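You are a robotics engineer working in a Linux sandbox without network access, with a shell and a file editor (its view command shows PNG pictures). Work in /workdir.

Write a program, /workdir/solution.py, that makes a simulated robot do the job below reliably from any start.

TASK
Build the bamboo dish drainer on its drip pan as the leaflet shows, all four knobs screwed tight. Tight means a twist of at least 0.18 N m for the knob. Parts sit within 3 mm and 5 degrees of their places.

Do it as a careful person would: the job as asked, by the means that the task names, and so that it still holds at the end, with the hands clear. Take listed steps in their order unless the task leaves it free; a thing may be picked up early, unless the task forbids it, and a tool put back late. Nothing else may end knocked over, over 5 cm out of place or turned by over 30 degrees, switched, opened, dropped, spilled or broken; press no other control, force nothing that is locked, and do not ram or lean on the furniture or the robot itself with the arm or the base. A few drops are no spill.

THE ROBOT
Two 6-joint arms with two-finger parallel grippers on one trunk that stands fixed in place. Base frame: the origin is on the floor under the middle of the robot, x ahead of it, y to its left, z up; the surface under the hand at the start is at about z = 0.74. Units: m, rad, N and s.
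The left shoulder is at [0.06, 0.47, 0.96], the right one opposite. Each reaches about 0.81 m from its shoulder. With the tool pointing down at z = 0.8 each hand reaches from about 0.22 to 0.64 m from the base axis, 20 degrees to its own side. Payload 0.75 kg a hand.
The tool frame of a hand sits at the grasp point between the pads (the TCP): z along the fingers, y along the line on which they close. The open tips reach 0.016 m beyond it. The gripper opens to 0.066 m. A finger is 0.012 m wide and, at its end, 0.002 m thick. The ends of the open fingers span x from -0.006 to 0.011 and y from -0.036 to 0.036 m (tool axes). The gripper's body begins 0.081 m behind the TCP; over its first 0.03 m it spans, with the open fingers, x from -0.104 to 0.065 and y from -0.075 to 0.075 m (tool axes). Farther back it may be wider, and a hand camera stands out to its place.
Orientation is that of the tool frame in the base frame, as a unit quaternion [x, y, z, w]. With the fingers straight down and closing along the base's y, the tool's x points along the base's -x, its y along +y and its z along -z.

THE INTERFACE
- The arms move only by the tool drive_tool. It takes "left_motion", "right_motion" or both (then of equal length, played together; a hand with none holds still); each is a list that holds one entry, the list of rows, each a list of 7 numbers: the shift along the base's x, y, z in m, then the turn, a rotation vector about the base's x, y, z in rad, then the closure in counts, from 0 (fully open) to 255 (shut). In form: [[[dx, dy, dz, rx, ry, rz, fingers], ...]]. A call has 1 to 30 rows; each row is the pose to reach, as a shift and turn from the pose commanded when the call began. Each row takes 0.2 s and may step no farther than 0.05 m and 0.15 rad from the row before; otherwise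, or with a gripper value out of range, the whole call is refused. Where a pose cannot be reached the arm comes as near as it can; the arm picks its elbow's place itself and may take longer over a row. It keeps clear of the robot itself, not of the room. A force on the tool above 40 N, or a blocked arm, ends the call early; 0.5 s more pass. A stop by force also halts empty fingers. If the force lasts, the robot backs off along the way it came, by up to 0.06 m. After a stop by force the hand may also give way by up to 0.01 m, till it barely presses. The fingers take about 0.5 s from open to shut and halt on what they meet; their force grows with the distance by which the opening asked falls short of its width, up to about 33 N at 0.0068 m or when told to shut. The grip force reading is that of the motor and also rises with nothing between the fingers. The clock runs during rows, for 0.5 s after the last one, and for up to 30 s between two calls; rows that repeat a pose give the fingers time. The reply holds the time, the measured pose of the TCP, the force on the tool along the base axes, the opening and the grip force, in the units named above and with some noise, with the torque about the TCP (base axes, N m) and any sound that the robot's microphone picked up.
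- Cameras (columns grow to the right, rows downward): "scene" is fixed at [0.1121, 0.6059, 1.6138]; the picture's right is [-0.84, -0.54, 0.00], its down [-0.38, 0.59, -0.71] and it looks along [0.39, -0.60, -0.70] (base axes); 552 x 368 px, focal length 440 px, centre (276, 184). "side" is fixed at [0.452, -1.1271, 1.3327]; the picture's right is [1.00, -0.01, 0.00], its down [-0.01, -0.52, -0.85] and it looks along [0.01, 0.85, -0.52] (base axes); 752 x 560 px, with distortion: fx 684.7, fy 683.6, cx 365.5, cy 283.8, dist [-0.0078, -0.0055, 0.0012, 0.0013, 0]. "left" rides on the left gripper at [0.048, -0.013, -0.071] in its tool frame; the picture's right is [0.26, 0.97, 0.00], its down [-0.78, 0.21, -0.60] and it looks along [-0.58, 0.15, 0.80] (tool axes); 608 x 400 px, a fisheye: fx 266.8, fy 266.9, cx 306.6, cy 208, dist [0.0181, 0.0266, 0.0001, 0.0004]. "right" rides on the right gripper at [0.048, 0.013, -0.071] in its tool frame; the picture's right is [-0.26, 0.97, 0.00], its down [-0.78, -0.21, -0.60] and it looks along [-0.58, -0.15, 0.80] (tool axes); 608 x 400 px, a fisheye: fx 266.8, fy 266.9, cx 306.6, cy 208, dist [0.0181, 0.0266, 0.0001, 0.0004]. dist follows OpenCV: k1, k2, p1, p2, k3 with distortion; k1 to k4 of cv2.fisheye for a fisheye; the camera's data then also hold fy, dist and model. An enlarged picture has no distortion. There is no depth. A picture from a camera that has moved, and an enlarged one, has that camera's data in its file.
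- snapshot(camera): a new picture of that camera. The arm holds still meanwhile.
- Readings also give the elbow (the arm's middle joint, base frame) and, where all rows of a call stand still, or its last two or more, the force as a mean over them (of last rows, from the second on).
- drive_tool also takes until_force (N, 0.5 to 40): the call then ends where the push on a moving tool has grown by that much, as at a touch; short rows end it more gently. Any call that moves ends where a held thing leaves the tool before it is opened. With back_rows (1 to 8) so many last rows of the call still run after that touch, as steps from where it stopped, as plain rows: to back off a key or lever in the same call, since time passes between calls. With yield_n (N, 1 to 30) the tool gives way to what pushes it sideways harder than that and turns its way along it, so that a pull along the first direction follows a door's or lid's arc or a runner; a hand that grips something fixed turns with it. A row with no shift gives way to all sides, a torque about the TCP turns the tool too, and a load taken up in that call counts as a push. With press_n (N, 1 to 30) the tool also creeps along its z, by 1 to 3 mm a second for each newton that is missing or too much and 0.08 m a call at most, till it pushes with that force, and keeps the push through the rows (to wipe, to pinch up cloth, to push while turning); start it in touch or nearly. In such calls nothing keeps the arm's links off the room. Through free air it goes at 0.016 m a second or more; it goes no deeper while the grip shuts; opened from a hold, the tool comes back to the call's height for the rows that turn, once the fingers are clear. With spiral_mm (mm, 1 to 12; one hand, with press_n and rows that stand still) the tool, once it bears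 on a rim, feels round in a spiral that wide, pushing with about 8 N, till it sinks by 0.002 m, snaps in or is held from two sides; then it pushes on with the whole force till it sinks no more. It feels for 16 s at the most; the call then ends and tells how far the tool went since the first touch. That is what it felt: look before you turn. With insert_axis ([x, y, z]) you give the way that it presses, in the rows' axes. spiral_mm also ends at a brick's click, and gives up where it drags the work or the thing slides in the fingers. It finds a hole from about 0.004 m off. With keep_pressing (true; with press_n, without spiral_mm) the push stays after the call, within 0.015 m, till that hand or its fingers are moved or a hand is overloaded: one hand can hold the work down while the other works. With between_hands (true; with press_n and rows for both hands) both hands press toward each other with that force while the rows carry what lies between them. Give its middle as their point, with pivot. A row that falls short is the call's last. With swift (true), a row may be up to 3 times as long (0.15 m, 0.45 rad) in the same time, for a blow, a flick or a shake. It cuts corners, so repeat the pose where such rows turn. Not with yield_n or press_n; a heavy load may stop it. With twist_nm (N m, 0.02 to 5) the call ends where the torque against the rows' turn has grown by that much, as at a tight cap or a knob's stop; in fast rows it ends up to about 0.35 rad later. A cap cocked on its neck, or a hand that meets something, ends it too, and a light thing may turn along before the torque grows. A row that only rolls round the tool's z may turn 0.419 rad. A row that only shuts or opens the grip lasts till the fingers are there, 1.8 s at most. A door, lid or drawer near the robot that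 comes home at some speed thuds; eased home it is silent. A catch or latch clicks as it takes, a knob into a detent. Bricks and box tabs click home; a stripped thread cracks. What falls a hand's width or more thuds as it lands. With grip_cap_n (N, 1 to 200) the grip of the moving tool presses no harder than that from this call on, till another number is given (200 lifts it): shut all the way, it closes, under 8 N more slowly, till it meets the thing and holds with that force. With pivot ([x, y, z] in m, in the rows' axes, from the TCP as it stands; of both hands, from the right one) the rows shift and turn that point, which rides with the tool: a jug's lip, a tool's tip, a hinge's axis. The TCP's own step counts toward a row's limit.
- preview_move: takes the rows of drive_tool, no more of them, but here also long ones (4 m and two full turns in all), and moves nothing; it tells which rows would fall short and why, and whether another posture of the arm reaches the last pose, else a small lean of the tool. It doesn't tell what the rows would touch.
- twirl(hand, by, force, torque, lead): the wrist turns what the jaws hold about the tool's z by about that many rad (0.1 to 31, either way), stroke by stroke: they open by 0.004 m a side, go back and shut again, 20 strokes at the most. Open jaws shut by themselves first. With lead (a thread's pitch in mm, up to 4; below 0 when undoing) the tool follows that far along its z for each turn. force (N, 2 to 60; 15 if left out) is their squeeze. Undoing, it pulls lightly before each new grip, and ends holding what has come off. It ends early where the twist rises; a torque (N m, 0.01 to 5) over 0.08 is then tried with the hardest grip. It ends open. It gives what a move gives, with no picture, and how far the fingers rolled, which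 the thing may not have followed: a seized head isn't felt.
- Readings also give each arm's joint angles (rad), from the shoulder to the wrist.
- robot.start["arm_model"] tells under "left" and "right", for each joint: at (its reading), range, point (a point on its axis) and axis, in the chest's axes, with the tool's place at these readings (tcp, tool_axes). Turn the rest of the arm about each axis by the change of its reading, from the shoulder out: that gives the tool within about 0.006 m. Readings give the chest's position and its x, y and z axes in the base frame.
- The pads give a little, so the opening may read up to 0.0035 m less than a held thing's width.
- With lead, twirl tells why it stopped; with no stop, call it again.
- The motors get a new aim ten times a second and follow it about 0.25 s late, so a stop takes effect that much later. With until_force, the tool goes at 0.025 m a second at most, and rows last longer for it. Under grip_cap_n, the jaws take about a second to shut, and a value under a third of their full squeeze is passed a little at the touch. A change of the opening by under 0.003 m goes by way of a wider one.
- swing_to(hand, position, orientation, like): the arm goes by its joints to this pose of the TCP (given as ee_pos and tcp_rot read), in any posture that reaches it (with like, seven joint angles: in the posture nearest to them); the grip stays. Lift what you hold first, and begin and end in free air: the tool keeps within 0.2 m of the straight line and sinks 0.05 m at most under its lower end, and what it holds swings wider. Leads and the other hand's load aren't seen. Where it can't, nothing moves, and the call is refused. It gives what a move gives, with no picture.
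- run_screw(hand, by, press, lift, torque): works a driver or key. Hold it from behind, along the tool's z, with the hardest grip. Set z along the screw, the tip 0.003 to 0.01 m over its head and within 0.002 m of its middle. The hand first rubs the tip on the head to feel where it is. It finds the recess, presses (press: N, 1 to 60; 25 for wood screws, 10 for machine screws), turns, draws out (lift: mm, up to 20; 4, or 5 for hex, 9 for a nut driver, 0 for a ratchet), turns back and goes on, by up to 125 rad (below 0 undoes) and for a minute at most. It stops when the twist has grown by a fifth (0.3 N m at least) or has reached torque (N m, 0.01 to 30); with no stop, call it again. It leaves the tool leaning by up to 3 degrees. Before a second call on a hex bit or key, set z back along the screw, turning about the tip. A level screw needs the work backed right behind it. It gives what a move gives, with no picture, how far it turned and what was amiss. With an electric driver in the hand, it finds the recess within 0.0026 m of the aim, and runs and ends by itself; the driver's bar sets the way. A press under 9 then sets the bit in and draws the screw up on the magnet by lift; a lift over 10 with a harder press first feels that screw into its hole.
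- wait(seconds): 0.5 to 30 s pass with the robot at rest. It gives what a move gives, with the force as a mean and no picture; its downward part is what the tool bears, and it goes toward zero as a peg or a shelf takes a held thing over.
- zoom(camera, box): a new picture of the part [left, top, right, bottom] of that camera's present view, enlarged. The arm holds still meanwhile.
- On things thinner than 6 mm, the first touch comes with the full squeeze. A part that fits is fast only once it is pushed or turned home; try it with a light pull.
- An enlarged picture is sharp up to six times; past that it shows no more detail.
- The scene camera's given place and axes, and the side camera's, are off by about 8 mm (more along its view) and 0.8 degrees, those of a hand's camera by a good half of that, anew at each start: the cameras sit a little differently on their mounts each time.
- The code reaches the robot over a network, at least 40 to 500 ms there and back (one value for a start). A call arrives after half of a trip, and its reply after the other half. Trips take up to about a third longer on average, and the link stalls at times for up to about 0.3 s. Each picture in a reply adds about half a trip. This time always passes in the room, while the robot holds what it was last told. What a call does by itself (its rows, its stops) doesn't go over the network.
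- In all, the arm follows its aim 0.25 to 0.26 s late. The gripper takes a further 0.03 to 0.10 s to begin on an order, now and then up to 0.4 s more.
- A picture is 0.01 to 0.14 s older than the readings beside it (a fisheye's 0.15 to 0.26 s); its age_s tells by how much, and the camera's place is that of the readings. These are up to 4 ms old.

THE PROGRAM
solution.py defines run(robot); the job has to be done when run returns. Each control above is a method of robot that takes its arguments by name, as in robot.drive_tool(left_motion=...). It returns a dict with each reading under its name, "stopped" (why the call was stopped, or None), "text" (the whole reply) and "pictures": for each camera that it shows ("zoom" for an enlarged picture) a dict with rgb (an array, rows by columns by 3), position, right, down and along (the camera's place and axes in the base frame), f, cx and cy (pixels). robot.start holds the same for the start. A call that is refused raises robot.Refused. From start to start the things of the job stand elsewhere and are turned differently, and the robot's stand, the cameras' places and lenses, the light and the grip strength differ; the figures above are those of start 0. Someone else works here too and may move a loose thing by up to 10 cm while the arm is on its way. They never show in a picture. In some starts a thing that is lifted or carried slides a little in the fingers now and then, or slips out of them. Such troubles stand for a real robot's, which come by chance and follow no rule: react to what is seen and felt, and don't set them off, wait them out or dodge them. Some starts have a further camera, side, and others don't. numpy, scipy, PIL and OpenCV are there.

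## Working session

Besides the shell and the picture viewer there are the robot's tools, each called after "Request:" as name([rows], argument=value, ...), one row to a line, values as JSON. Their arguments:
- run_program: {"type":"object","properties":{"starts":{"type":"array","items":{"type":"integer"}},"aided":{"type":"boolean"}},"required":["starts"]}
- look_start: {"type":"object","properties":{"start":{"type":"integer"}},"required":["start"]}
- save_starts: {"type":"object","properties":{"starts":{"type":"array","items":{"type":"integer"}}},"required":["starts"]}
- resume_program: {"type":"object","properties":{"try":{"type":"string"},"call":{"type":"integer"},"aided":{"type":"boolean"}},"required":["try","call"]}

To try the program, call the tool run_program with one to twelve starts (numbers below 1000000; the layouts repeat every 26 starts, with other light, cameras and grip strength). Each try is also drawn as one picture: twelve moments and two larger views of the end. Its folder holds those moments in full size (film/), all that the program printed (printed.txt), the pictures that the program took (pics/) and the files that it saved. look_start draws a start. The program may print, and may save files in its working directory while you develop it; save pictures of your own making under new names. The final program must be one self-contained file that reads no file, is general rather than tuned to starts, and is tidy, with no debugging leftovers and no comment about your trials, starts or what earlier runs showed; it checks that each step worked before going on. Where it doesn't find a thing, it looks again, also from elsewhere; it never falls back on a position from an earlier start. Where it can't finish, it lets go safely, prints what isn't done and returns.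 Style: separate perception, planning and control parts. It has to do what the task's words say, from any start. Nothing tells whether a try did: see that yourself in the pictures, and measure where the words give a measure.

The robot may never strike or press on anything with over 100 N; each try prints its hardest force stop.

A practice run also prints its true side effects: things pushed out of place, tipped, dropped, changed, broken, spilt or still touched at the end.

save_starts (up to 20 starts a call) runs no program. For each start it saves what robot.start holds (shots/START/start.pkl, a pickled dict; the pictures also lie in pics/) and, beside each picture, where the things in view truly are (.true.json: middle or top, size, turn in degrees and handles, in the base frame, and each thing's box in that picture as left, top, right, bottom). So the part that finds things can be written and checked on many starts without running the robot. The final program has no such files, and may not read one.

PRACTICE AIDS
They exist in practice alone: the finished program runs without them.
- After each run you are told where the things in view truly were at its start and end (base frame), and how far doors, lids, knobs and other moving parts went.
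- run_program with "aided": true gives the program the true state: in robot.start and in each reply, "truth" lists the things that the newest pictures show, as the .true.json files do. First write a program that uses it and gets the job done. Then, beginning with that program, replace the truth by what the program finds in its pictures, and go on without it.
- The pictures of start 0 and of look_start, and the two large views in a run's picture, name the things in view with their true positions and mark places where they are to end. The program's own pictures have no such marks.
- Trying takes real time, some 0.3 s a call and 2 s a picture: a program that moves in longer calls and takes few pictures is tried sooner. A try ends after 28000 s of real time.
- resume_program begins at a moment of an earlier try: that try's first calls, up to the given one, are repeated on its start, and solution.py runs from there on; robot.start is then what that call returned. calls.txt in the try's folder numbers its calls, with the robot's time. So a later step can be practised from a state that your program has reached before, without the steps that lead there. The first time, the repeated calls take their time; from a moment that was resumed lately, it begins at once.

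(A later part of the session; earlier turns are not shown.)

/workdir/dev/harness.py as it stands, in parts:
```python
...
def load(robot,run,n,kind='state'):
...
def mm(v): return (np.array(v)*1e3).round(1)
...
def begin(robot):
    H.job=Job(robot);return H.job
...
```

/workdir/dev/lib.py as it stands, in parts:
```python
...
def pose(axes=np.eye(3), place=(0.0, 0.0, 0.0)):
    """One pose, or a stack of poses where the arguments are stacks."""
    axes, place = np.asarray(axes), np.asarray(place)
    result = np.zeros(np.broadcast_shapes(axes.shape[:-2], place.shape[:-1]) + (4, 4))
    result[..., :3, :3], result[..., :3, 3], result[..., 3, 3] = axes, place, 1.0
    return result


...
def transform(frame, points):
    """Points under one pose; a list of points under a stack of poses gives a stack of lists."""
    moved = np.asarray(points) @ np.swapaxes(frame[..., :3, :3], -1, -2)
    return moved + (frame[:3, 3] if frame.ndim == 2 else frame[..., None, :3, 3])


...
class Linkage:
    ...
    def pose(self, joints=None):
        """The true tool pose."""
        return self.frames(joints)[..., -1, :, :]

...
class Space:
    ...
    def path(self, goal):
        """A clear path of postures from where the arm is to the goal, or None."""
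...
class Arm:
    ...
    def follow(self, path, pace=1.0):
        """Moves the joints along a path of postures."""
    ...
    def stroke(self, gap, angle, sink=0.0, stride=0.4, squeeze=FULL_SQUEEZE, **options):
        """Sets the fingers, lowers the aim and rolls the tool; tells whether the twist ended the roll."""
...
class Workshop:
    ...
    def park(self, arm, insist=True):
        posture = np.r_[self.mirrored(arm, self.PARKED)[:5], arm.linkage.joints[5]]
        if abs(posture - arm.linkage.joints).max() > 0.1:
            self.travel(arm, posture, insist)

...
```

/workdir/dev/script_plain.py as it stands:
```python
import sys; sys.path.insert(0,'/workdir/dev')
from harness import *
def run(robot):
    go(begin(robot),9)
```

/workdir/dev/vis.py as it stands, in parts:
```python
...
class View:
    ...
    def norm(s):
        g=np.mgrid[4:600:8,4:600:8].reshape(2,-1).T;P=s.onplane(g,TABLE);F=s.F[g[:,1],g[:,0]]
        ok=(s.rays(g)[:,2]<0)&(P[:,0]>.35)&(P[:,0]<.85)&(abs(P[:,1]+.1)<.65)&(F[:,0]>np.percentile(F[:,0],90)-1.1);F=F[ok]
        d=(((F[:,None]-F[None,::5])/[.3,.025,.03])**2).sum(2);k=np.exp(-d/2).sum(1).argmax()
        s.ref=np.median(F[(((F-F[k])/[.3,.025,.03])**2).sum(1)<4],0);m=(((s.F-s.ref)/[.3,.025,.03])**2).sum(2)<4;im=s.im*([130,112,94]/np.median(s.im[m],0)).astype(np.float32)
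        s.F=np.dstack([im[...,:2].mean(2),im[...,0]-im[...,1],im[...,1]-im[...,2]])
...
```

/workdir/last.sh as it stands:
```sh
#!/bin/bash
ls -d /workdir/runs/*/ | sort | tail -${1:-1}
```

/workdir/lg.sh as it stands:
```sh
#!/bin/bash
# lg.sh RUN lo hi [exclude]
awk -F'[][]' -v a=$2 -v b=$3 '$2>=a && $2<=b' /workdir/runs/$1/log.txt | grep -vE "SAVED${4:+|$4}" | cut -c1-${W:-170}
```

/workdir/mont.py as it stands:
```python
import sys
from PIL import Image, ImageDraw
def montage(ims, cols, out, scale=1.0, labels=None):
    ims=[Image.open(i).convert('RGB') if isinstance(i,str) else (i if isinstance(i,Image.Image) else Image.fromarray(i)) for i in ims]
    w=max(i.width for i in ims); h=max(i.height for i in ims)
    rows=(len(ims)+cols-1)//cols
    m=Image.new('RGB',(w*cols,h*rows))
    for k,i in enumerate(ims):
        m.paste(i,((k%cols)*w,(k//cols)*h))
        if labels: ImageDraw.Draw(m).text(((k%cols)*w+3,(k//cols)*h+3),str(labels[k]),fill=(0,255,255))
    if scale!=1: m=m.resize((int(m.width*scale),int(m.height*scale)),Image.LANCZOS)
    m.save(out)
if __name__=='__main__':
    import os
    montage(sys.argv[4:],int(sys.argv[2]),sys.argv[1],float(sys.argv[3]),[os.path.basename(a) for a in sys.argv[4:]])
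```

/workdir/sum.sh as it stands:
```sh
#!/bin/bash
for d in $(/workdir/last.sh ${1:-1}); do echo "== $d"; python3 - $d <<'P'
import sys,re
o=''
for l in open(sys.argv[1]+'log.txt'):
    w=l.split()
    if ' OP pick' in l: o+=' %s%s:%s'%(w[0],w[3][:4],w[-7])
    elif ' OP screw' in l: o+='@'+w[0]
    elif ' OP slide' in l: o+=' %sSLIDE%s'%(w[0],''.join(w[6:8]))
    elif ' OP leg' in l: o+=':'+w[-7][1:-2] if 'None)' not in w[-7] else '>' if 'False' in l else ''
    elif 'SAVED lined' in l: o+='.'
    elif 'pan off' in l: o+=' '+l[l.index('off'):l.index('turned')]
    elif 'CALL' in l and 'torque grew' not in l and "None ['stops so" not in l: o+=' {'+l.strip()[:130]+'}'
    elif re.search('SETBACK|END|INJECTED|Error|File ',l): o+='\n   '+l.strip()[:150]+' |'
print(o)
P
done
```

```bash
cd /workdir; ./sum.sh 8 | cut -c1-900
```

```text
== /workdir/runs/031_start1/
 [34]thre:R2/0 {[44] CALL drive_tool stopped in row 1 (right hand): the held thing left the tool; the commanded pose is now the measured one ['sto}
   [44] SETBACK the right arm was stopped: stopped in row 1 (right hand): the held thing left the tool; the commanded pose is now the measured one | [55]knob:R2/0 [68]thre:R2/12 [82]knob:R1/18 [96]knob:L2/0 [113]knob:L0/0 [127]slat:L2/24 [145]slat:L2/24 [162]slat:R32/36 [178]SLIDE('R77/12','(0.42,-0.02,-89)') off [-4.0 2.0 -0.0 -0.0 0.1 -18.3]  [195]end:R84/45. [231]end:R16/90:L85/45. [274]slat:R2/0
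   [276] SETBACK a three-peg rail is not where it was | [285]slat:L2/0. [312]slat:L2/12.. [358]slat:L2/12. [385]slat:R2/12. [413]slat:L32/24. [450]thre:R2/12. [481]four:L32/24.. [533]knob:L1/0.@[557] [597]knob:R2/0.@[622] [663]knob:R1/0.@[686] [727]knob:L0/0.@[752] [801]long:R2/15. [829]long:R3/15. [861]long:R3/30. [888]long:R3/45. [918]shor:R0/0. [948]shor:R0/0. [973]shor:R2/15.
   [1005] END The drainer is built and its four knobs are tight. t 1715 real 1793 cpu 146 |
== /workdir/runs/031_start111/
 [34]knob:R2/0 [49]thre:R2/0 [63]slat:L2/24 [78]slat:L32/24 [93]SLIDE('R22/24','(0.46,-0.08,-89)') off [1.8 -5.1 -0.0 0.0 0.1 -21.3]  [109]end:R85/60. [141]end:R12/90> [155]end:R85/45. [190]slat:L2/24
   [192] SETBACK the slat has moved | [192]slat:L32/12. [221]slat:L32/24. [251]slat:L32/24. [280]slat:L28/36... [334]slat:L62/24
   [336] SETBACK the slat has moved | [336]slat:L32/36
   [338] SETBACK the slat has moved | [338]slat:L62/24:R32/24. [378]thre:R2/0. [406]four:L32/24:R33/36. [457]knob:R0/0..@[493]
   [528] SETBACK a knob hasn't come tight |@[528] [543]knob:L0/0.@[567] [613]knob:L2/18> [626]knob:R0/0.@[652] [697]knob:L0/0 [713]SLIDE('L80/48','(0.49,0.04,-77)') off [-0.3 4.6 0.1 -0.3 0.2 -9.2]  [734]knob:L2/0.@[761]
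   [770] SETBACK the drip pan is not where it was |@[775]
   [786] SETBACK the left hand is held up |@[787] [830]long:R2/45> {[838] CALL drive_tool stopped in row 21 (right hand): the held thing left the tool; the commanded pose is now the measured one ['s}
   [838] SETBACK the right arm was stopped: stopped in row 21 (right hand): the held thing left the tool; the commanded pose is now the measured one | [845]long:R0/90:L1/15 {[852] CALL drive_tool stopped in row 9 (right hand): the held thing left the tool; the commanded pose is now the measured one ['he}
   [852] SETBACK the right arm was stopped: stopped in row 9 (right hand): the held thing left the tool; the commanded pose is now the measured one | [866]long:R1/90:L1/15. [910]long:R3/45> [924]long:R3/90:L3/30. [965]long:R2/45> [979]long:R2/90:L2/30. [1019]long:R0/0:L3/90> [1043]long:L2/45. [1077]shor:R3/30. [1105]shor:R3/45. [1131]shor:R3/55.
   [1164] END The drainer is built and its four knobs are tight. t 1999 real 2125 cpu 148 |
== /workdir/runs/031_start112/
 [34]thre:R2/0 [47]slat:L2/24 [60]SLIDE('R22/12','(0.47,-0.08,-89)') off [2.2 -4.2 -0.0 0.1 0.0 -23.3]  [75]end:R85/45. [109]end:R12/90> [125]end:R85/45. [157]slat:L32/24. [193]slat:L32/24. [222]slat:L28/36
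   [224] SETBACK a slat is not where it was | [233]slat:L57/24.. [277]slat:L32/36
   [279] SETBACK the slat has moved | [279]slat:L87/24. [309]slat:L62/24:R32/24. [350]thre:R2/0. [380]four:L28/24:R63/36. [427]knob:L2/0.@[449] [506]knob:L2/18> [519]knob:R1/0.@[546] [581]knob:L1/18> [598]knob:R0/0.@[627] [671]SLIDE('L80/48','(0.49,0.06,-77)') off [-4.0 -1.2 -0.0 0.0 -0.1 -4.8]  [685]knob:L0/0.@[711]
   [730] SETBACK the drip pan is not where it was |@[735] [775]long:R0/55. [806]long:R1/65. [838]long:R3/45> [851]long:R3/90:L2/15. [887]long:R3/45> [901]long:R3/90:L2/30. [945]shor:R2/15.. [986]shor:R3/30. [1011]shor:R1/45..
   [1061] END The drainer is built and its four knobs are tight. t 1740 real 1896 cpu 125 |
== /workdir/runs/031_start118/
 [34]thre:R2/0 [50]slat:L2/12 [66]SLIDE('R2/24','(0.47,-0.08,-90)') off [2.5 -0.7 -0.0 0.1 0.0 -1.4]  [83]end:R84/45.. [136]end:R12/90> [151]end:R85/45..... [242]slat:L32/24. [270]slat:L32/24. [302]slat:L32/24. [334]slat:L2/12> [348]slat:L28/36. [379]slat:L92/12:R32/24. [423]thre:R2/0. [458]four:L32/24:R33/36. [508]knob:L1/0.@[536] [579]knob:L0/36> [593]knob:R0/0.@[620] [666]knob:L2/18> [683]knob:R0/0
   [686] SETBACK a knob is not where it was | [694]knob:R1/0.@[724]
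   [767] SETBACK a knob hasn't come tight |@[767]
   [779] SETBACK a knob hasn't come tight |@[779] [795]SLIDE('R81/12','(0.49,0.04,-78)') off [8.6 -4.9 0.0 0.1 0.2 -62.3]  [813]SLIDE('L77/0','(0.48,0.06,-84)') off [0.3 -0.7 -0.0 0.1 -0.1 -0.8]  [827]knob:L0/0.@[851]
   [884] SETBACK the drip pan is not where it was |@[889] [930]long:R0/65.. [974]long:R2/45> [987]long:L2/45. [1020]long:R2/45> [1034]long:L2/45. [1065]long:R2/45> [1078]long:L2/45. [1112]shor:R2/30. [1138]shor:R2/45. [1169]shor:R0/55.
   [1201] END The drainer is built and its four knobs are tight. t 2080 real 2156 cpu 152 |
== /workdir/runs/031_start120/
 [34]thre:R2/0 [49]slat:L2/24 [63]slat:L32/24 [78]SLIDE('R47/24','(0.46,-0.06,-89)') off [-0.4 -4.1 -0.0 -0.0 0.0 -24.8]  [93]end:R85/45. [122]end:R84/45. [157]slat:L2/24. [189]slat:L2/24. [220]slat:L32/24. [249]slat:L32/24. [280]slat:L62/24:R32/24. [328]thre:R2/0. [357]four:L32/24:R33/36.. [415]knob:L0/0.@[443]
   [495] SETBACK a knob hasn't come tight |@[495] [510]knob:L2/18> [525]knob:R2/0.@[560] [605]knob:L0/18> [619]knob:R0/0.@[648]
   [692] SETBACK a knob hasn't come tight |@[692] [706]SLIDE('L80/48','(0.49,0.03,-74)') off [-2.5 3.4 0.0 -0.0 0.2 -14.8]  [721]knob:L2/0.@[746] [803]long:R3/45. [833]long:R0/45. [861]long:R0/55. [892]long:R2/65. [926]shor:R0/0. [956]shor:R3/15. [987]shor:R3/30.
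   [1020] END The drainer is built and its four knobs are tight. t 1670 real 1793 cpu 129 |
== /workdir/runs/031_start128/
 [34]thre:R2/12 [50]slat:L32/24 [65]SLIDE('R1/24','(0.47,-0.06,-90)') off [-0.6 -3.4 0.1 -0.1 -0.4 -12.6]  [80]end:R85/52. [113]end:R17/90:L85/45. [163]slat:L2/24. [194]slat:L32/24. [228]slat:L32/24. [261]slat:L62/24.. [301]slat:L62/24:R32/24. [346]thre:R2/0. [376]four:L32/24:R33/36... [449]knob:L0/0.@[477] [520]knob:L0/18> [539]knob:R1/0..@[590] [638]knob:L1/0> [653]knob:R2/0.@[683]
   [726] SETBACK a knob hasn't come tight |@[726] [741]SLIDE('L80/48','(0.49,0.06,-78)') off [-0.1 7.0 0.0 -0.1 0.2 -5.0]  [761]knob:L0/0.@[788] [838]long:R3/55. [869]long:R3/45> [883]long:R2/90:L3/15. [920]long:R3/45> [939]long:R2/90:L3/15.....
   [1031] SETBACK the long peg doesn't go in |. [1055]long:R3/65.. [1108]shor:R2/15.. [1154]shor:R3/30. [1182]shor:R2/45...
   [1248] END The drainer is built and its four knobs are tight. t 1952 real 2086 cpu 135 |
== /workdir/runs/031_start21/
 [34]thre:R2/0 [49]slat:L2/12 [62]knob:R2/18 [76]knob:R2/18 [93]slat:L32/36 [107]SLIDE('R72/24','(0.42,-0.00,-89)') off [1.2 -1.6 -0.0 0.1 0.1 -15.2]  [125]end:R85/45. [156]end:R84/52... [217]slat:L2/0. [243]slat:L2/12. [274]slat:L2/24. [306]slat:L2/24
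   [309] SETBACK the slat has moved | [309]slat:L2/24.. [351]slat:L2/24
   [353] SETBACK the slat has moved | [353]slat:L32/24
   [355] SETBACK the slat has moved | [355]slat:L32/24. [393]thre:R2/0. [421]four:L28/24.. [466]knob:L1/0.@[488] [529]knob:R1/0..@[572] [612]knob:R0/0.@[640] [691]knob:L0/0..@[728] [790]long:R2/15.. [834]long:R2/15. [862]long:R3/30. [889]long:R0/45. [919]shor:R0/0. [947]shor:R0/0. [973]shor:R2/15.
   [1009] END The drainer is built and its four knobs are tight. t 1724 real 1813 cpu 120 |
== /workdir/runs/031_start22/
 [34]thre:R2/0 [47]slat:R62/36 [62]SLIDE('R2/0','(0.47,-0.18,-90)') off [2.0 -4.5 -0.0 -0.0 0.2 -25.5]  [75]end:R85/52. [107]end:R84/52. [140]slat:R2/0. [171]slat:L92/36.....
   [266] SETBACK the slat doesn't go in |.. [307]slat:L32/36:R32/24. [353]slat:L32/36:R32/24. [393]slat:L32/36:R32/24. [437]thre:R2/0. [467]four:L32/24:R33/36. [510]knob:L0/36> [523]knob:R2/0.@[561] [601]knob:L0/36> [614]knob:R2/0.@[642]
   [687] SETBACK a knob hasn't come tight |@[687] [701]knob:L1/36> [714]knob:R0/0.@[745] [804]knob:L0/18 [819]SLIDE('R82/0','(0.49,0.04,-75)') off [12.0 -6.3 -0.0 -0.1 0.2 -89.8]  [836]SLIDE('L77/0','(0.48,0.06,-81)') off [0.1 -1.5 -0.0 0.4 0.0 -5.3]  [850]knob:L0/0.@[876] [923]long:R0/45.. [961]long:R0/55. [991]long:R1/65.. [1038]long:R2/45> [1052]long:R2/90:L3/15. [1095]shor:R2/15. [1120]shor:R3/30. [1151]shor:R3/30.
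   [1188] END The drainer is built and its four knobs are tight. t 2250 real 2260 cpu 144 |
```

```bash
cd /workdir; cat > mv.sh <<'E'
#!/bin/bash
awk -v a=$2 -v b=$3 '$1>=a && $1<=b' /workdir/runs/$1/moves.txt
E
chmod +x mv.sh; ./mv.sh 031_start111 763 770; ./lg.sh 031_start111 763 770 | cut -c1-130; echo; ./mv.sh 031_start112 724 730;  ./lg.sh 031_start112 724 730| cut -c1-130; echo; ./mv.sh 031_start118 878 884; ./lg.sh 031_start118 878 884| cut -c1-130; echo; for r in 111:528 118:767 118:779 120:495 120:692 128:726 22:687; do ./lg.sh 031_start${r%:*} $((${r#*:}-16)) ${r#*:} | grep stroke | tail -3 | cut -c1-110; echo; done
```

```text
763 l 11 [-3.3 0.6 -12.3 -111.9 50.7 1299.5] 68 [549.3 176.9 908.2] [-2.9, 1.7, 0.5] [-0.08, -0.02, 0.02] 0.0488
765 l 3 [-1.2 0.1 -38.7 2.3 10.6 -6.9] 68 [548.8 177.5 873.2] [1.0, -0.2, 2.8] [0.07, 0.14, -0.01] 0.0488
767 l 2 [-1.4 -3.6 -6.0 0.0 0.0 0.0] 68 [548.5 175.2 867.1] [0.5, -0.3, 2.1] [0.1, 0.13, 0.04] 0.0488
768 l 18 [2.0 -0.3 6.0 360.6 -27.5 -5795.4] 255 [550.4 175.5 869.7] [-2.1, 1.3, 4.0] [0.02, -0.03, 0.01] 0.0261
769 l 18 [0.0 0.0 3.0 -408.3 56.5 5783.0] 68 [542.9 164.5 869.4] [-1.5, -2.3, 2.0] [0.08, 0.09, -0.15] 0.048
[764]    look pa:85/86 ra:176/82 fr:47/67 sl:41/94 sl:88/91 sl:37/100 kn:165/92
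[766]    look pa:73/98 ra:167/74 fr:23/60 sl:25/100 sl:70/91 kn:165/82
[768]    stroke False False 0.009185 0.0261 2.898 [-0.0 0.2 6.6] [0.6 0.3 23.0] [-2.1 1.3 4.0]
[770]     recapture drip pan 515/22
[770]    look pa:77/0e2 ra:155/0e2 fr:46/13e31 sl:29/0e5 sl:74/0e5 sl:39/0 kn:110/2e2
[770] SETBACK the drip pan is not where it was

724 l 18 [0.0 0.0 3.0 -76.7 165.9 5788.7] 68 [543.0 188.9 869.4] [-1.6, 1.4, 0.4] [0.04, 0.05, 0.0] 0.048
726 l 2 [0.4 2.7 -1.4 -0.0 -0.0 -0.0] 68 [544.6 189.7 869.2] [3.5, -2.6, 2.1] [0.0, 0.15, -0.04] 0.048
727 l 2 [-2.3 -2.1 1.5 -0.0 0.0 -0.0] 68 [543.6 190.4 867.3] [5.9, -3.0, 0.4] [-0.03, 0.08, 0.0] 0.048
728 l 18 [1.1 1.0 -6.2 100.9 -177.6 -5783.8] 255 [541.7 189.3 864.1] [-3.9, 2.1, -0.1] [-0.04, 0.04, 0.05] 0.0259
729 l 18 [0.0 0.0 3.0 -94.9 203.3 5790.3] 68 [537.7 182.2 865.2] [-3.2, 0.0, 0.7] [0.04, -0.01, -0.05] 0.0478
[725]    look pa:73/97 ra:161/60e26 fr:18/61 sl:57/87 sl:35/88 kn:166/87
[728]    stroke False False 0.05056 0.0259 2.895 [0.2 -0.3 5.6] [-2.5 0.2 17.1] [-3.9 2.1 -0.1]
[730]     recapture drip pan 485/9
[730]    look pa:75/4e7 ra:157/0e2 fr:27/4e11 sl:52/69e16 sl:31/22e4 kn:133/0e1
[730] SETBACK the drip pan is not where it was

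879 r 17 [156.3 603.4 -7.0 -64.3 -827.0 1261.6] 122 [485.8 75.3 1035.4] [-4.9, -7.5, -2.5] [-0.11, 0.08, -0.04] 0.035
882 l 8 [-23.0 49.0 15.5 -392.1 111.0 739.6] 68 [551.3 276.9 915.8] [5.9, -1.8, -0.4] [0.0, 0.06, -0.04] 0.0485
[878]     recapture drip pan 634/7
[878]     recapture knob 143/11
[878]    look pa:219/0e0 bl:40/96 ra:191/0e1 fr:42/0e29 fr:16/6e6 sl:32/46e4 sl:51/53e3 kn:123/0e1 pe:23/94 pe:17/82 pe:21/84 pe:1
[878]    seated knob [-0.0 -0.2 5.9] [0.8 -1.0]
[881]     recapture drip pan 1101/14
[881]     recapture knob 281/0
[881]    look pa:171/0e1 ra:340/0e1 fr:142/2e9 sl:101/70e7 sl:63/61e15 sl:80/57e2 kn:230/0e0
[881]    seated knob [-0.0 -0.2 5.9] [0.7 -0.6]
[884]     recapture drip pan 1369/25
[884]     recapture knob 255/3
[884]    look pa:184/0e1 ra:301/0e1 fr:172/2e3 sl:188/65e4 sl:103/53e6 sl:38/100 sl:106/100 kn:197/0e1
[884]    seated knob [0.0 -0.3 5.9] [0.3 -0.6]
[884] SETBACK the drip pan is not where it was

[514]    stroke False False 0.05529 0.0261 2.883 [0.3 0.2 2.9] [-0.9 -0.4 20.8] [-1.7 -0.4 0.3]
[519]    stroke False False 0.02432 0.0257 2.892 [0.3 -0.2 1.9] [-0.4 -2.0 18.3] [2.2 1.6 0.5]
[524]    stroke True False -0.03341 0.0215 1.031 [0.3 0.0 1.0] [0.2 -2.4 21.2] [1.3 0.2 0.5]

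[751]    stroke False False 0.05967 0.026 2.878 [-0.0 -0.3 2.0] [0.2 -0.7 21.8] [1.8 0.2 -0.2]
[755]    stroke True False -0.2332 0.026 1.163 [0.1 -0.1 1.1] [-2.7 -2.9 16.8] [5.3 3.7 3.1]
[763]    stroke True True 0.3593 0.0161 -2.808 [0.0 -0.0 1.1] [-1.5 -2.2 19.5] [2.7 0.9 1.4]

[763]    stroke True True 0.3593 0.0161 -2.808 [0.0 -0.0 1.1] [-1.5 -2.2 19.5] [2.7 0.9 1.4]
[775]    stroke True False 0.05134 0.0219 -2.855 [0.0 -0.2 0.4] [0.8 -1.6 22.0] [-1.2 -0.1 0.1]

[481]    stroke False False 0.03126 0.0261 2.887 [-0.0 -0.6 2.4] [0.1 -0.6 23.3] [4.3 -5.2 3.9]
[487]    stroke False False 0.01404 0.026 2.898 [0.1 0.0 1.8] [-0.7 1.4 19.0] [2.9 -1.7 -0.2]
[491]    stroke True False 0.001164 0.0211 -0.3753 [0.1 -0.8 1.1] [-2.4 0.2 22.4] [-1.9 0.9 1.1]

[677]    stroke False False 0.02379 0.026 2.889 [0.1 -0.4 3.3] [-0.8 -1.7 18.3] [-1.6 -0.9 -0.1]
[683]    stroke False False 0.05945 0.026 2.894 [0.1 -0.4 2.3] [-1.7 -2.0 18.2] [-6.0 -3.6 0.7]
[688]    stroke True False 0.004555 0.0193 1.122 [-0.1 -0.1 1.5] [-5.2 7.3 26.1] [1.2 5.5 0.5]

[710]    stroke False False 0.02282 0.026 2.886 [-0.1 -0.0 2.3] [-0.1 -0.5 22.9] [1.9 1.8 0.0]
[714]    stroke True False -0.1234 0.026 1.049 [0.2 -0.2 1.3] [-1.8 -1.3 17.4] [3.7 2.3 0.4]
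[722]    stroke False True -0.07076 0.0211 -2.633 [0.1 -0.0 1.1] [-3.2 -2.3 19.2] [-4.4 -2.8 -0.5]

[672]    stroke False False 0.03891 0.0259 2.89 [0.2 -0.1 3.0] [-0.5 -0.5 19.4] [4.0 1.2 3.4]
[677]    stroke False False 0.04854 0.0259 2.889 [0.1 -0.0 2.1] [-2.2 -2.0 17.2] [3.2 0.6 -1.4]
[683]    stroke True False 0.01845 0.0189 1.143 [0.2 -0.1 1.0] [-2.4 6.3 27.7] [1.8 2.7 1.9]
```

```bash
cd /workdir; ./mv.sh 031_start111 769 790 | grep " l " | cut -c1-130; echo; ./mv.sh 031_start112 729 731| cut -c1-130; echo; ./mv.sh 031_start118 868 876| cut -c1-130; cat > dev/w1.py <<'E'
import re,glob,sys,numpy as np
for f in sorted(sum([glob.glob(f'/workdir/runs/{a}*/moves.txt') for a in sys.argv[1:]],[])):
    last={};o=''
    for l in open(f):
        w=l.split();g=[np.array(x.replace(',',' ').split(),float) for x in re.findall(r'\[([^]]*)\]',l)]
        if g[0][5]>4000 and abs(g[0][:2]).max()<.1: d=np.linalg.norm((g[1]-last[w[1]])[:2]);o+=' %s%.0f'%(w[1],d)+('(%s)'%w[0])*bool(d>5)
        last[w[1]]=g[1]
    print(f[14:26],o)
E
python3 dev/w1.py 031
```

```text
769 l 18 [0.0 0.0 3.0 -408.3 56.5 5783.0] 68 [542.9 164.5 869.4] [-1.5, -2.3, 2.0] [0.08, 0.09, -0.15] 0.048
771 l 3 [0.1 -0.3 38.2 -7.5 -11.8 1.4] 68 [547.2 173.8 893.2] [-0.6, -0.1, -2.6] [-0.14, -0.09, 0.0] 0.0484
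772 l 7 [-117.9 -119.1 137.7 -341.5 -361.2 -560.6] 68 [434.3 51.0 1037.4] [5.7, -5.6, 1.7] [0.18, 0.1, -0.02] 0.0484
774 l 9 [189.6 87.3 -59.4 -554.3 479.3 665.3] 68 [622.6 143.9 986.2] [-3.1, 0.5, -0.5] [0.08, 0.08, -0.11] 0.0484
776 l 8 [-58.6 56.5 -92.3 827.6 175.2 -243.2] 68 [564.0 198.2 896.7] [-0.2, 0.3, 0.5] [-0.08, -0.11, 0.0] 0.0484
778 l 3 [1.2 5.2 -27.1 -4.0 14.3 1.2] 68 [564.1 202.8 872.9] [-1.7, -0.1, 1.9] [0.09, 0.1, 0.02] 0.0484
780 l 2 [1.6 -5.2 -2.2 0.0 0.0 0.0] 68 [565.6 200.4 866.5] [-8.1, 3.9, -0.3] [-0.04, -0.14, 0.0] 0.0484
781 l 18 [0.8 1.1 2.4 296.2 -22.2 -5789.9] 255 [566.2 200.4 870.3] [-6.0, 3.7, 0.2] [0.08, -0.22, 0.01] 0.0261
782 l 18 [0.0 0.0 3.0 -352.5 45.3 5777.3] 68 [561.3 190.8 872.6] [-2.2, -0.5, 1.0] [0.05, 0.03, -0.12] 0.048
784 l 3 [18.8 37.3 -0.8 -8.5 -22.2 102.3] 68 [576.9 216.1 872.5] [2.6, -6.7, 4.0] [0.02, 0.06, -0.03] 0.0476
785 l 3 [2.0 9.9 -5.2 0.0 -0.0 -0.0] 68 [576.7 216.6 872.3] [5.2, -9.8, 9.1] [0.29, 0.03, 0.01] 0.0472
786 l 3 [-4.1 -19.3 10.0 0.0 0.0 0.0] 68 [578.2 219.6 875.7] [-1.4, -0.6, 1.2] [-0.04, 0.06, -0.04] 0.048
787 l 3 [0.2 -0.3 28.7 -2.6 -5.4 1.5] 68 [582.7 227.5 898.3] [-1.3, 0.7, -0.4] [-0.08, -0.03, 0.03] 0.048
788 l 2 [-5.1 -1.4 -4.8 8.0 7.4 -43.8] 68 [577.9 227.4 888.0] [9.7, -5.1, 0.0] [0.11, 0.14, -0.01] 0.048
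790 l 3 [13.5 29.5 -14.7 -11.1 -15.8 53.0] 68 [590.4 254.8 878.3] [7.1, -3.1, 0.6] [-0.01, 0.14, 0.0] 0.048

729 l 18 [0.0 0.0 3.0 -94.9 203.3 5790.3] 68 [537.7 182.2 865.2] [-3.2, 0.0, 0.7] [0.04, -0.01, -0.05] 0.0478
731 l 3 [0.3 0.1 43.0 -7.0 -12.1 0.7] 68 [541.4 190.5 895.0] [0.1, -0.5, -2.3] [-0.08, -0.07, 0.04] 0.0478

869 l 4 [20.9 41.6 6.1 -16.6 -11.1 105.8] 68 [565.5 208.9 865.2] [4.7, -6.3, 0.1] [0.11, 0.05, 0.0] 0.0485
870 l 2 [0.1 3.6 0.9 0.0 0.0 -0.0] 68 [565.0 209.2 865.2] [10.5, -9.3, 0.3] [0.09, 0.11, -0.06] 0.0485
871 l 2 [0.5 3.3 1.0 0.0 0.0 0.0] 68 [564.6 210.3 865.1] [8.8, -9.2, -0.1] [0.01, -0.06, -0.07] 0.0485
872 l 2 [0.8 2.3 1.0 -0.0 -0.0 0.0] 68 [564.6 211.7 865.4] [6.1, -7.5, -1.8] [-0.01, -0.16, -0.08] 0.0483
873 l 2 [2.2 0.2 -1.7 -0.0 -0.0 0.0] 68 [564.7 213.0 865.7] [-1.5, -2.6, -1.3] [-0.03, -0.12, -0.05] 0.0483
874 l 18 [-1.5 -0.5 -3.1 420.6 82.9 -5774.4] 255 [574.8 231.1 869.3] [4.7, -2.1, 1.6] [0.04, 0.08, 0.02] 0.0
875 l 2 [0.0 0.0 0.0 0.0 0.0 0.0] 68 [570.0 220.5 868.8] [3.9, -4.3, 1.9] [0.07, 0.12, -0.02] 0.0483
876 l 3 [-0.0 -1.6 37.7 -6.8 -13.9 2.0] 68 [572.1 227.8 892.8] [1.1, 0.2, -3.6] [-0.06, -0.11, -0.01] 0.0485
031_start1/m  l1 l1 l1 l2 l1 l1 l4 r2 r2 r1 r2 r1 r1 r1 r0 r2 r1 r2 r1 l1 l0 l1 l2 l1 l2
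031_start111  r1 r1 r1 r1 r3 r1 l0 l1 l1 l2 l1 l1 l1 r1 r1 r1 r3 r2 r0 l13(769) l11(782) l1 l1 l1 l1 l0
031_start112  l4 l2 l2 l3 l5 l1 r2 r1 r1 r1 r1 r1 r3 r3 r1 r2 r3 r1 l1 l8(729) l1 l1 l1 l2
031_start118  l3 l1 l0 l1 l2 l2 r1 r2 r1 r2 r2 r1 r1 r2 r2 r1 r2 r1 r6(756) l1 l10(867) l1 l1 l0 l1
031_start120  l2 l1 l4 l2 l2 l2 r0 r1 r1 r1 r2 r1 r1 r3 r3 r2 r3 r2 l1 l3 l2 l1 l1 l1
031_start128  l2 l3 l1 l0 l1 l4 r1 r0 r4 r1 r2 r2 r2 r3 r1 r1 r2 r1 l7(797) l6(805) l2 l1 l2 l1
031_start21/  l3 l2 l2 l4 l2 l4 r2 r1 r1 r1 r1 r1 r1 r2 r1 r0 r3 r1 l1 l1 l2 l2 l1 l1
031_start22/  r1 r1 r2 r1 r1 r1 r0 r3 r2 r0 r2 r2 r3 r2 r2 r1 r3 r0 l1 l1 l2 l2 l2 l2
```

```bash
cd /workdir; ls runs/031_start111/film; cd dev; timeout 100 python3 - <<'E'
from harness import *
np.set_printoptions(precision=3,suppress=True)
for r,n in(('111',766),('111',770),('111',783),('111',789),('118',868),('112',730),('112',725)):
    job,_=load(None,'031_start'+r,n,'look')
    print(r,n,[(a.linkage.joints,a.linkage.pose()[:3,3]) for a in job.hands.arms][1], job.hands.arms[1].linkage.pose()[:2,0])
print([(transform(F,s.corners).min(0),transform(F,s.corners).max(0)) for s,F in job.scene.fixtures][:4])
E
cd ..; python3 mont.py pics/m1.png 2 1 runs/031_start111/film/*08*.png runs/031_start111/ov_0775.jpg
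```

```text
00_0s.png
01_50s.png
02_113s.png
03_193s.png
04_325s.png
05_452s.png
06_694s.png
07_908s.png
08_1123s.png
09_1388s.png
10_1628s.png
11_2000s.png
111 766 (array([-0.55 ,  0.845,  0.865,  0.031,  1.39 , -2.904]), array([0.544, 0.181, 0.872])) [ 0.654 -0.756]
111 770 (array([-0.573,  0.863,  0.843,  0.026,  1.399, -2.875]), array([0.539, 0.168, 0.868])) [ 0.615 -0.788]
111 783 (array([-0.516,  0.884,  0.792,  0.024,  1.438, -2.868]), array([0.557, 0.194, 0.872])) [ 0.653 -0.757]
111 789 (array([-0.448,  0.87 ,  0.767,  0.029,  1.481, -2.902]), array([0.573, 0.23 , 0.887])) [ 0.727 -0.686]
118 868 (array([-0.572,  0.876,  0.835,  0.06 ,  1.413, -2.879]), array([0.543, 0.175, 0.865])) [ 0.69  -0.724]
112 730 (array([-0.535,  0.83 ,  0.92 , -0.02 ,  1.389, -2.883]), array([0.537, 0.184, 0.864])) [ 0.705 -0.709]
112 725 (array([-0.521,  0.836,  0.894, -0.019,  1.413, -2.88 ]), array([0.543, 0.19 , 0.868])) [ 0.713 -0.702]
[(array([ 0.724, -0.345,  0.74 ]), array([1.024, 0.255, 1.07 ])), (array([-0.1 , -0.62,  0.74]), array([0.17, 0.62, 0.84]))]
```

```bash
cd /workdir; cat > solution.py <<'E'
import sys; sys.path.insert(0,'/workdir/dev')
from harness import *
def run(robot):
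    job=begin(robot);h=job.hands;r,l=h.arms
    h.park(r);q=np.array([-0.55,0.6,0.865,0.031,1.63,2.9])
    l.follow(np.linspace(l.linkage.joints,q,30));p0=l.linkage.pose()[:3,3];j0=l.linkage.joints.copy()
    def show(t): print(t,mm(l.linkage.pose()[:3,3]-p0),mm(l.linkage.joints-j0))
    for k in range(6): l.stroke(.066,-5.8/6);show('b')
    for k in range(6): l.stroke(.066,5.8/6);show('f')
    for k in range(3):
        for s in (-1,1):
            x=l.stroke(.066,s*2.9-l.linkage.joints[5],twist_nm=.02);show(x)
E
```

```text
(no output)
```

Request:
run_program(starts=[111], aided=true)

```text
start 111: the program ran to its end; ended at 58 s after 20 calls; force stops 0; side effects: none; picture: runs/032_start111/film.png
truly, at the start (base frame, m): drip pan middle [0.622, -0.098, 0.753], turned -93.0 degrees; end frame middle [0.659, -0.34, 0.75], turned -91.0 degrees; end frame middle [0.676, -0.52, 0.75], turned -81.0 degrees; slat middle [0.595, 0.077, 0.748], turned 1.0 degrees; slat middle [0.584, 0.115, 0.748], turned -1.0 degrees; slat middle [0.685, 0.182, 0.748], turned -10.0 degrees; slat middle [0.705, 0.388, 0.748], turned -168.0 degrees; slat middle [0.6, 0.246, 0.748], turned 0.0 degrees; four-peg rail middle [0.615, 0.299, 0.747], turned 5.0 degrees; long peg middle [0.474, -0.285, 0.803], turned -79.0 degrees; long peg middle [0.482, -0.326, 0.803], turned -79.0 degrees; long peg middle [0.49, -0.367, 0.803], turned -79.0 degrees; long peg middle [0.499, -0.408, 0.803], turned -79.0 degrees; three-peg rail middle [0.458, -0.1, 0.747], turned -90.0 degrees; short peg middle [0.437, -0.313, 0.786], turned -79.0 degrees; short peg middle [0.445, -0.355, 0.786], turned -79.0 degrees
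truly, at the end (base frame, m): drip pan middle [0.622, -0.098, 0.753], turned -93.0 degrees; end frame middle [0.659, -0.34, 0.75], turned -91.0 degrees; end frame middle [0.676, -0.52, 0.75], turned -81.0 degrees; slat middle [0.595, 0.077, 0.748], turned 1.0 degrees; slat middle [0.584, 0.115, 0.748], turned -1.0 degrees; slat middle [0.685, 0.182, 0.748], turned -10.0 degrees; slat middle [0.705, 0.388, 0.748], turned -168.0 degrees; slat middle [0.6, 0.246, 0.748], turned 0.0 degrees; four-peg rail middle [0.615, 0.299, 0.747], turned 5.0 degrees; long peg middle [0.474, -0.285, 0.803], turned -79.0 degrees; long peg middle [0.482, -0.326, 0.803], turned -79.0 degrees; long peg middle [0.49, -0.367, 0.803], turned -79.0 degrees; long peg middle [0.499, -0.408, 0.803], turned -79.0 degrees; three-peg rail middle [0.458, -0.1, 0.747], turned -90.0 degrees; short peg middle [0.437, -0.313, 0.786], turned -79.0 degrees; short peg middle [0.445, -0.355, 0.786], turned -79.0 degrees
b [-0.5  0.3 -2.7] [   0.2    1.     7.1   -0.5   -3.  -955. ]
b [-1.   0.6 -2.7] [    0.      0.3     8.4    -0.1    -1.3 -1924.6]
b [-1.1  0.4  1. ] [   -0.7     1.6    -6.3     0.7    11.4 -2894.1]
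b [-1.   0.   0.2] [   -0.7     0.     -0.9    -0.7     5.1 -3856.8]
b [-1.3 -1.1  0.3] [   -1.6     0.6    -2.2    -3.9     4.7 -4827. ]
b [-1.  -1.2 -1.1] [   -0.9     1.3     1.2    -5.3     0.5 -5791. ]
f [-1.2 -0.8 -0.3] [   -1.1     0.1     0.7    -3.6     2.5 -4839.4]
f [-1.1 -0.8 -0.2] [   -0.6     0.5    -0.4    -4.6     3.1 -3873.2]
f [-0.7 -0.4  0.2] [   -1.4     0.7    -2.      0.2     3.9 -2907.7]
f [-0.3 -0.3 -0.9] [   -1.3     2.4    -1.2     1.3     2.1 -1937. ]
f [-0.2 -0.5 -1.1] [  -2.3   -0.1    4.     3.3   -3.8 -970.4]
f [-0.3 -0.5 -3.8] [-3.3  0.8 11.5  5.8 -9.6 -9.6]
False [-1.1 -1.4 -0. ] [   -3.6     0.5    -1.      0.7     2.1 -5777.2]
False [-0.6 -0.2 -0.1] [ -2.5  -0.3   1.    4.1   1.2 -12.3]
False [-0.9 -0.9 -0.3] [   -2.8    -2.      4.4     1.1    -2.7 -5783.6]
False [-1.5 -1.  -1.9] [-2.6 -1.   7.9 -1.3 -3.1 -6.8]
False [-0.7 -0.8 -0.2] [   -1.6    -1.6     3.5    -0.9    -2.4 -5782.6]
False [-0.3  0.  -1.1] [ -0.4  -1.7   6.5   0.3  -4.7 -12.7]
```

```bash
cd /workdir; cp dev/script_plain.py solution.py; (./mv.sh 031_start128 792 812; echo; ./mv.sh 031_start118 857 868) | sed 's/ -\?0.0 -\?0.0 -\?0.0\]/]/' | cut -c1-125;  python3 mont.py pics/m1.png 3 0.5 runs/031_start128/ov_079[3-9].jpg runs/031_start128/ov_080[0-6].jpg runs/031_start118/ov_0868.jpg runs/031_start111/ov_0783.jpg
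```

```text
793 l 3 [-0.0 2.4 -40.2 1.6 21.0 17.0] 68 [546.8 203.2 879.4] [0.5, -0.6, 1.6] [0.1, 0.12, -0.01] 0.0484
795 l 3 [-2.0 -3.1 -11.6] 68 [547.4 202.7 867.7] [1.2, -0.3, 2.3] [0.12, 0.13, -0.02] 0.0484
796 l 18 [2.4 0.5 6.0 -246.1 -245.6 -5793.7] 255 [547.6 201.8 870.0] [-0.1, -1.1, 5.4] [0.09, 0.04, 0.08] 0.0267
797 l 18 [0.0 0.0 3.0 195.0 248.1 5780.0] 68 [544.6 195.2 870.5] [-6.2, 2.3, 0.0] [-0.08, -0.17, -0.06] 0.0484
799 l 3 [1.4 34.9 0.7 3.0 -8.9 78.6] 68 [545.6 235.8 860.5] [9.2, -4.3, -1.0] [0.02, 0.13, 0.0] 0.0487
800 l 3 [-1.2 -10.6 4.6] 68 [545.4 226.6 870.2] [-4.5, 1.5, -2.0] [-0.08, -0.15, 0.03] 0.0487
801 l 2 [-0.1 4.5 -0.9] 68 [546.4 229.2 869.3] [6.7, -2.9, -0.1] [0.08, 0.13, 0.04] 0.0487
802 l 2 [-2.5 -3.6 -0.0] 68 [544.7 228.5 867.5] [7.7, -4.0, 0.6] [0.01, 0.11, -0.02] 0.0487
803 l 2 [0.4 -0.3 1.3 -5.5 -13.4 -31.2] 68 [544.6 228.2 865.5] [9.3, -3.3, -1.0] [0.03, 0.13, 0.05] 0.0487
804 l 18 [0.3 0.7 -6.3 -128.8 -204.4 -5803.7] 255 [547.6 231.2 862.6] [7.9, -2.5, -1.9] [0.07, -0.05, 0.02] 0.022
805 l 18 [0.0 0.0 3.0 84.9 221.6 5791.2] 68 [543.6 227.2 864.4] [7.8, -5.0, -1.9] [0.1, 0.08, -0.02] 0.048
807 l 3 [-7.0 6.9 7.4] 68 [538.2 234.2 869.8] [8.9, -3.9, -0.5] [0.12, 0.14, -0.01] 0.048
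808 l 2 [-3.6 -3.9 -2.1] 68 [535.2 232.3 866.9] [7.7, -3.9, -1.2] [0.11, 0.08, -0.01] 0.048
809 l 18 [0.4 0.8 -6.2 -111.8 -209.3 -5781.7] 255 [533.5 233.4 864.6] [5.2, -1.2, -0.4] [0.01, 0.08, 0.01] 0.027
810 l 18 [0.0 0.0 3.0 153.4 168.4 5781.3] 68 [532.6 231.6 865.9] [8.4, -4.2, -1.2] [0.02, 0.1, -0.01] 0.049
812 l 2 [2.6 2.6 2.6] 68 [534.3 234.0 868.6] [-1.5, 1.1, -3.5] [-0.06, -0.15, -0.01] 0.049

858 l 2 [4.2 1.7 -1.3] 68 [552.6 181.9 866.7] [-7.4, 5.4, 0.4] [-0.05, -0.11, -0.02] 0.0488
859 l 2 [-2.3 -4.3 -0.7] 68 [551.8 178.8 866.0] [-7.3, 4.0, 0.2] [-0.03, -0.13, -0.03] 0.0488
860 l 2 [-0.5 4.9 8.9] 68 [551.0 181.5 865.8] [6.5, -4.3, -0.6] [-0.02, -0.09, -0.01] 0.0488
861 l 2 [1.1 -3.7 -8.9] 68 [552.0 181.0 865.9] [-1.5, 0.6, 0.6] [0.11, 0.08, -0.02] 0.0488
862 l 18 [-0.4 1.3 2.4 401.8 177.6 -5781.3] 255 [550.7 179.7 866.4] [-0.7, -0.6, 0.3] [-0.01, -0.07, 0.03] 0.026
863 l 18 [0.0 0.0 3.0 -393.3 -155.2 5770.3] 68 [551.7 180.5 868.4] [-6.1, 3.6, -0.6] [-0.07, -0.11, -0.01] 0.0481
865 l 2 [-1.3 -0.7 -3.1] 68 [552.2 180.1 867.2] [3.2, -2.2, 0.7] [0.12, 0.1, -0.01] 0.0481
866 l 18 [0.9 0.8 -2.7 424.7 156.3 -5771.5] 255 [551.3 179.8 865.5] [-5.8, 4.0, 0.1] [-0.19, -0.14, 0.05] 0.0258
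867 l 18 [0.0 0.0 3.0 -424.5 -126.8 5771.5] 68 [545.2 171.9 864.4] [-0.7, 0.5, -1.2] [0.06, 0.01, -0.13] 0.0486
```

View /workdir/pics/m1.png

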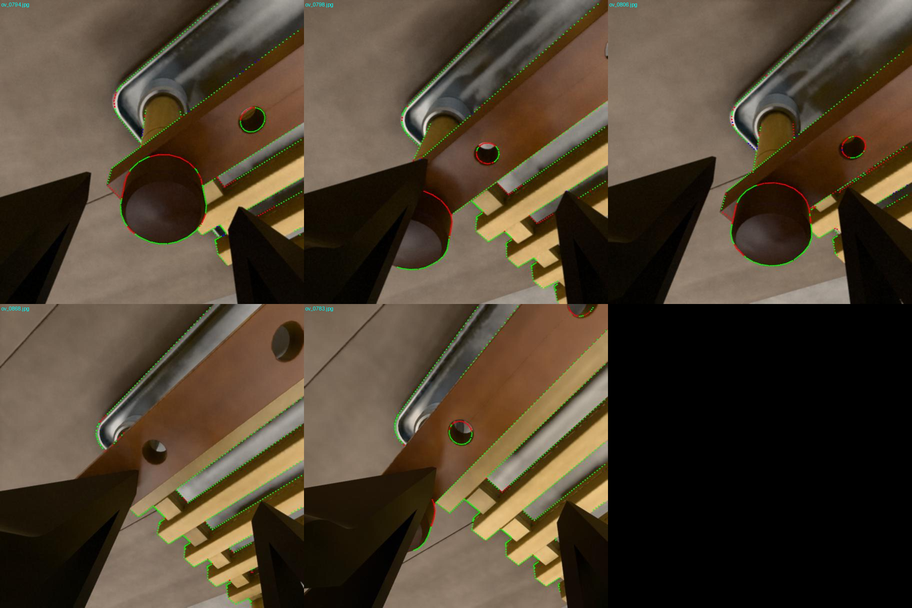

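```bash
cd /workdir; grep -h "stroke [A-Za-z]* True" runs/031*/log.txt | awk '{printf "%.2f/%.1f/%.2f/%s/%s ", $5,$6*1000,$7+2.9,$10,$13}'; echo; echo; for r in 031_start111 ; do ./lg.sh $r 830 853 | cut -c1-150; ./mv.sh $r 835 838 | cut -c1-130; ./mv.sh $r 850 852| cut -c1-130; done; grep -h "left the tool" -B3 runs/0{29,30,31}*/log.txt | grep "OP leg" | awk '{print $4,$5}' | tr '\n' ';'
```

```text
0.01/25.5/0.43/0.5]/19.1] -0.14/25.8/0.25/0.9]/18.6] 0.01/25.8/0.28/0.7]/20.5] -0.07/25.8/0.31/-0.1]/22.2] -0.05/25.7/0.32/0.2]/19.5] 0.02/25.7/0.46/1.3]/19.2] -0.04/25.7/0.37/0.7]/17.2] -0.01/25.7/0.30/1.3]/21.3] -0.03/25.9/0.10/0.3]/21.3] -0.14/25.8/0.43/0.7]/19.9] -0.02/25.8/0.21/0.6]/18.9] -0.04/25.9/0.24/0.5]/16.5] 0.01/26.0/0.07/0.8]/24.6] -0.05/26.6/0.12/0.8]/18.6] 0.36/16.1/0.09/1.1]/19.5] -0.01/25.8/0.10/0.6]/18.7] 0.31/25.8/0.43/1.0]/21.3] -0.07/26.0/0.19/0.5]/20.1] -0.09/25.8/0.34/0.6]/18.3] -0.03/26.0/0.39/0.7]/19.9] -0.09/26.4/0.14/1.0]/19.7] -0.02/26.4/0.15/0.1]/15.8] -0.04/25.7/0.27/0.8]/18.7] -0.07/21.1/0.27/1.1]/19.2] 0.05/26.0/0.02/0.8]/19.4] -0.05/26.0/0.10/0.4]/16.3] -0.03/25.8/0.31/0.8]/19.5] -0.04/26.2/0.17/1.1]/19.6] -0.00/25.8/0.36/0.9]/17.7] 0.04/25.8/0.42/0.8]/18.3] -0.10/25.9/0.10/0.6]/19.3] 0.30/26.2/0.45/0.6]/20.2] 0.00/26.2/0.02/0.2]/20.8] -0.11/25.9/0.30/0.7]/17.7] 

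[830]    look pa:153/82 bl:25/94 ra:245/89 ra:73/94 fr:99/95 fr:80/83 sl:204/98 sl:63/84 sl:255/98 sl:155/96 sl:188/96 kn:45/95 kn:82/97 kn:84/97 kn:7
[830]    inspected [0.8 0.7 0.7 0.8 0.5 0.5 0.7 0.6 0.5 1.0 0.4 0.9 0.4]
[830] OP pick long peg (0.49,-0.41,-78) R2/45 t 1473 real 1615 cpu 114
[833]    look bl:117/100 pe:118/50e44 pe:113/76 pe:13/0e40
[836]    closed 0.0113 0.013
[837] OP leg long peg (0.49,-0.41,-78) ('(0.50,-0.53,136)', False, None) t 1493 real 1628 cpu 114
[838] CALL drive_tool stopped in row 21 (right hand): the held thing left the tool; the commanded pose is now the measured one ['stopped in row 21 (ri
[838] SETBACK the right arm was stopped: stopped in row 21 (right hand): the held thing left the tool; the commanded pose is now the measured one
[845]    look bl:21/100
[845]     hunt long peg 0.44 63/92 [481.7 -505.5 746.6] 125 [0.0 1.0 0.0]
[845]     hunt long peg 0.42 60/96 [481.2 -505.7 746.3] -54 [0.0 1.0 0.0]
[845] OP pick long peg (0.53,-0.47,-54) R0/90 t 1511 real 1645 cpu 118
[847]    look pe:207/100
[850]    closed 0.0117 0.013
[851] OP leg long peg (0.53,-0.47,-54) ('(0.44,-0.04,180)', False, 'L1/15') t 1525 real 1654 cpu 118
[852] CALL drive_tool stopped in row 9 (right hand): the held thing left the tool; the commanded pose is now the measured one ['heard: thud', 'stopped
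[852] SETBACK the right arm was stopped: stopped in row 9 (right hand): the held thing left the tool; the commanded pose is now the measured one
835 r 3 [0.2 -0.9 -14.5 -0.0 0.0 0.0] 157 [491.0 -418.0 841.2] [2.1, -0.5, 1.6] [0.1, 0.1, 0.1] 0.0257
836 r 2 [2.4 0.3 5.8 0.0 0.0 0.0] 255 [490.1 -417.6 841.2] [-1.0, -0.2, 0.1] [-0.07, -0.08, -0.12] 0.0113
837 r 7 [-0.1 0.9 115.9 -4.2 -12.0 -3.4] 255 [490.4 -417.2 947.5] [0.2, 0.5, -3.1] [0.0, -0.09, -0.09] 0.0113
838 r 21 [-59.3 -177.1 -171.4 -888.4 -1694.3 1941.6] 255 [432.7 -593.6 790.3] [-1.8, 1.0, -0.7] [-0.04, -0.02, -0.11] 0.0
850 r 2 [4.0 -0.8 6.3 0.0 0.0 0.0] 255 [514.2 -480.8 762.3] [-4.1, 0.1, 0.3] [0.04, -0.08, -0.06] 0.0117
851 r 7 [1.3 0.5 117.5 -4.3 -15.4 -4.2] 255 [515.3 -481.6 868.8] [-1.3, -0.1, -3.9] [-0.05, -0.11, 0.05] 0.0117
852 r 20 [-74.1 451.2 13.0 523.4 822.2 -2071.2] 255 [530.6 -322.9 916.9] [1.9, 0.6, -1.2] [0.16, 0.11, -0.01] 0.0
slat (0.63,0.19,173);slat (0.46,0.28,-179);slat (0.49,0.13,177);end frame;four-peg rail;four-peg rail;three-peg rail;long peg;long peg;
```

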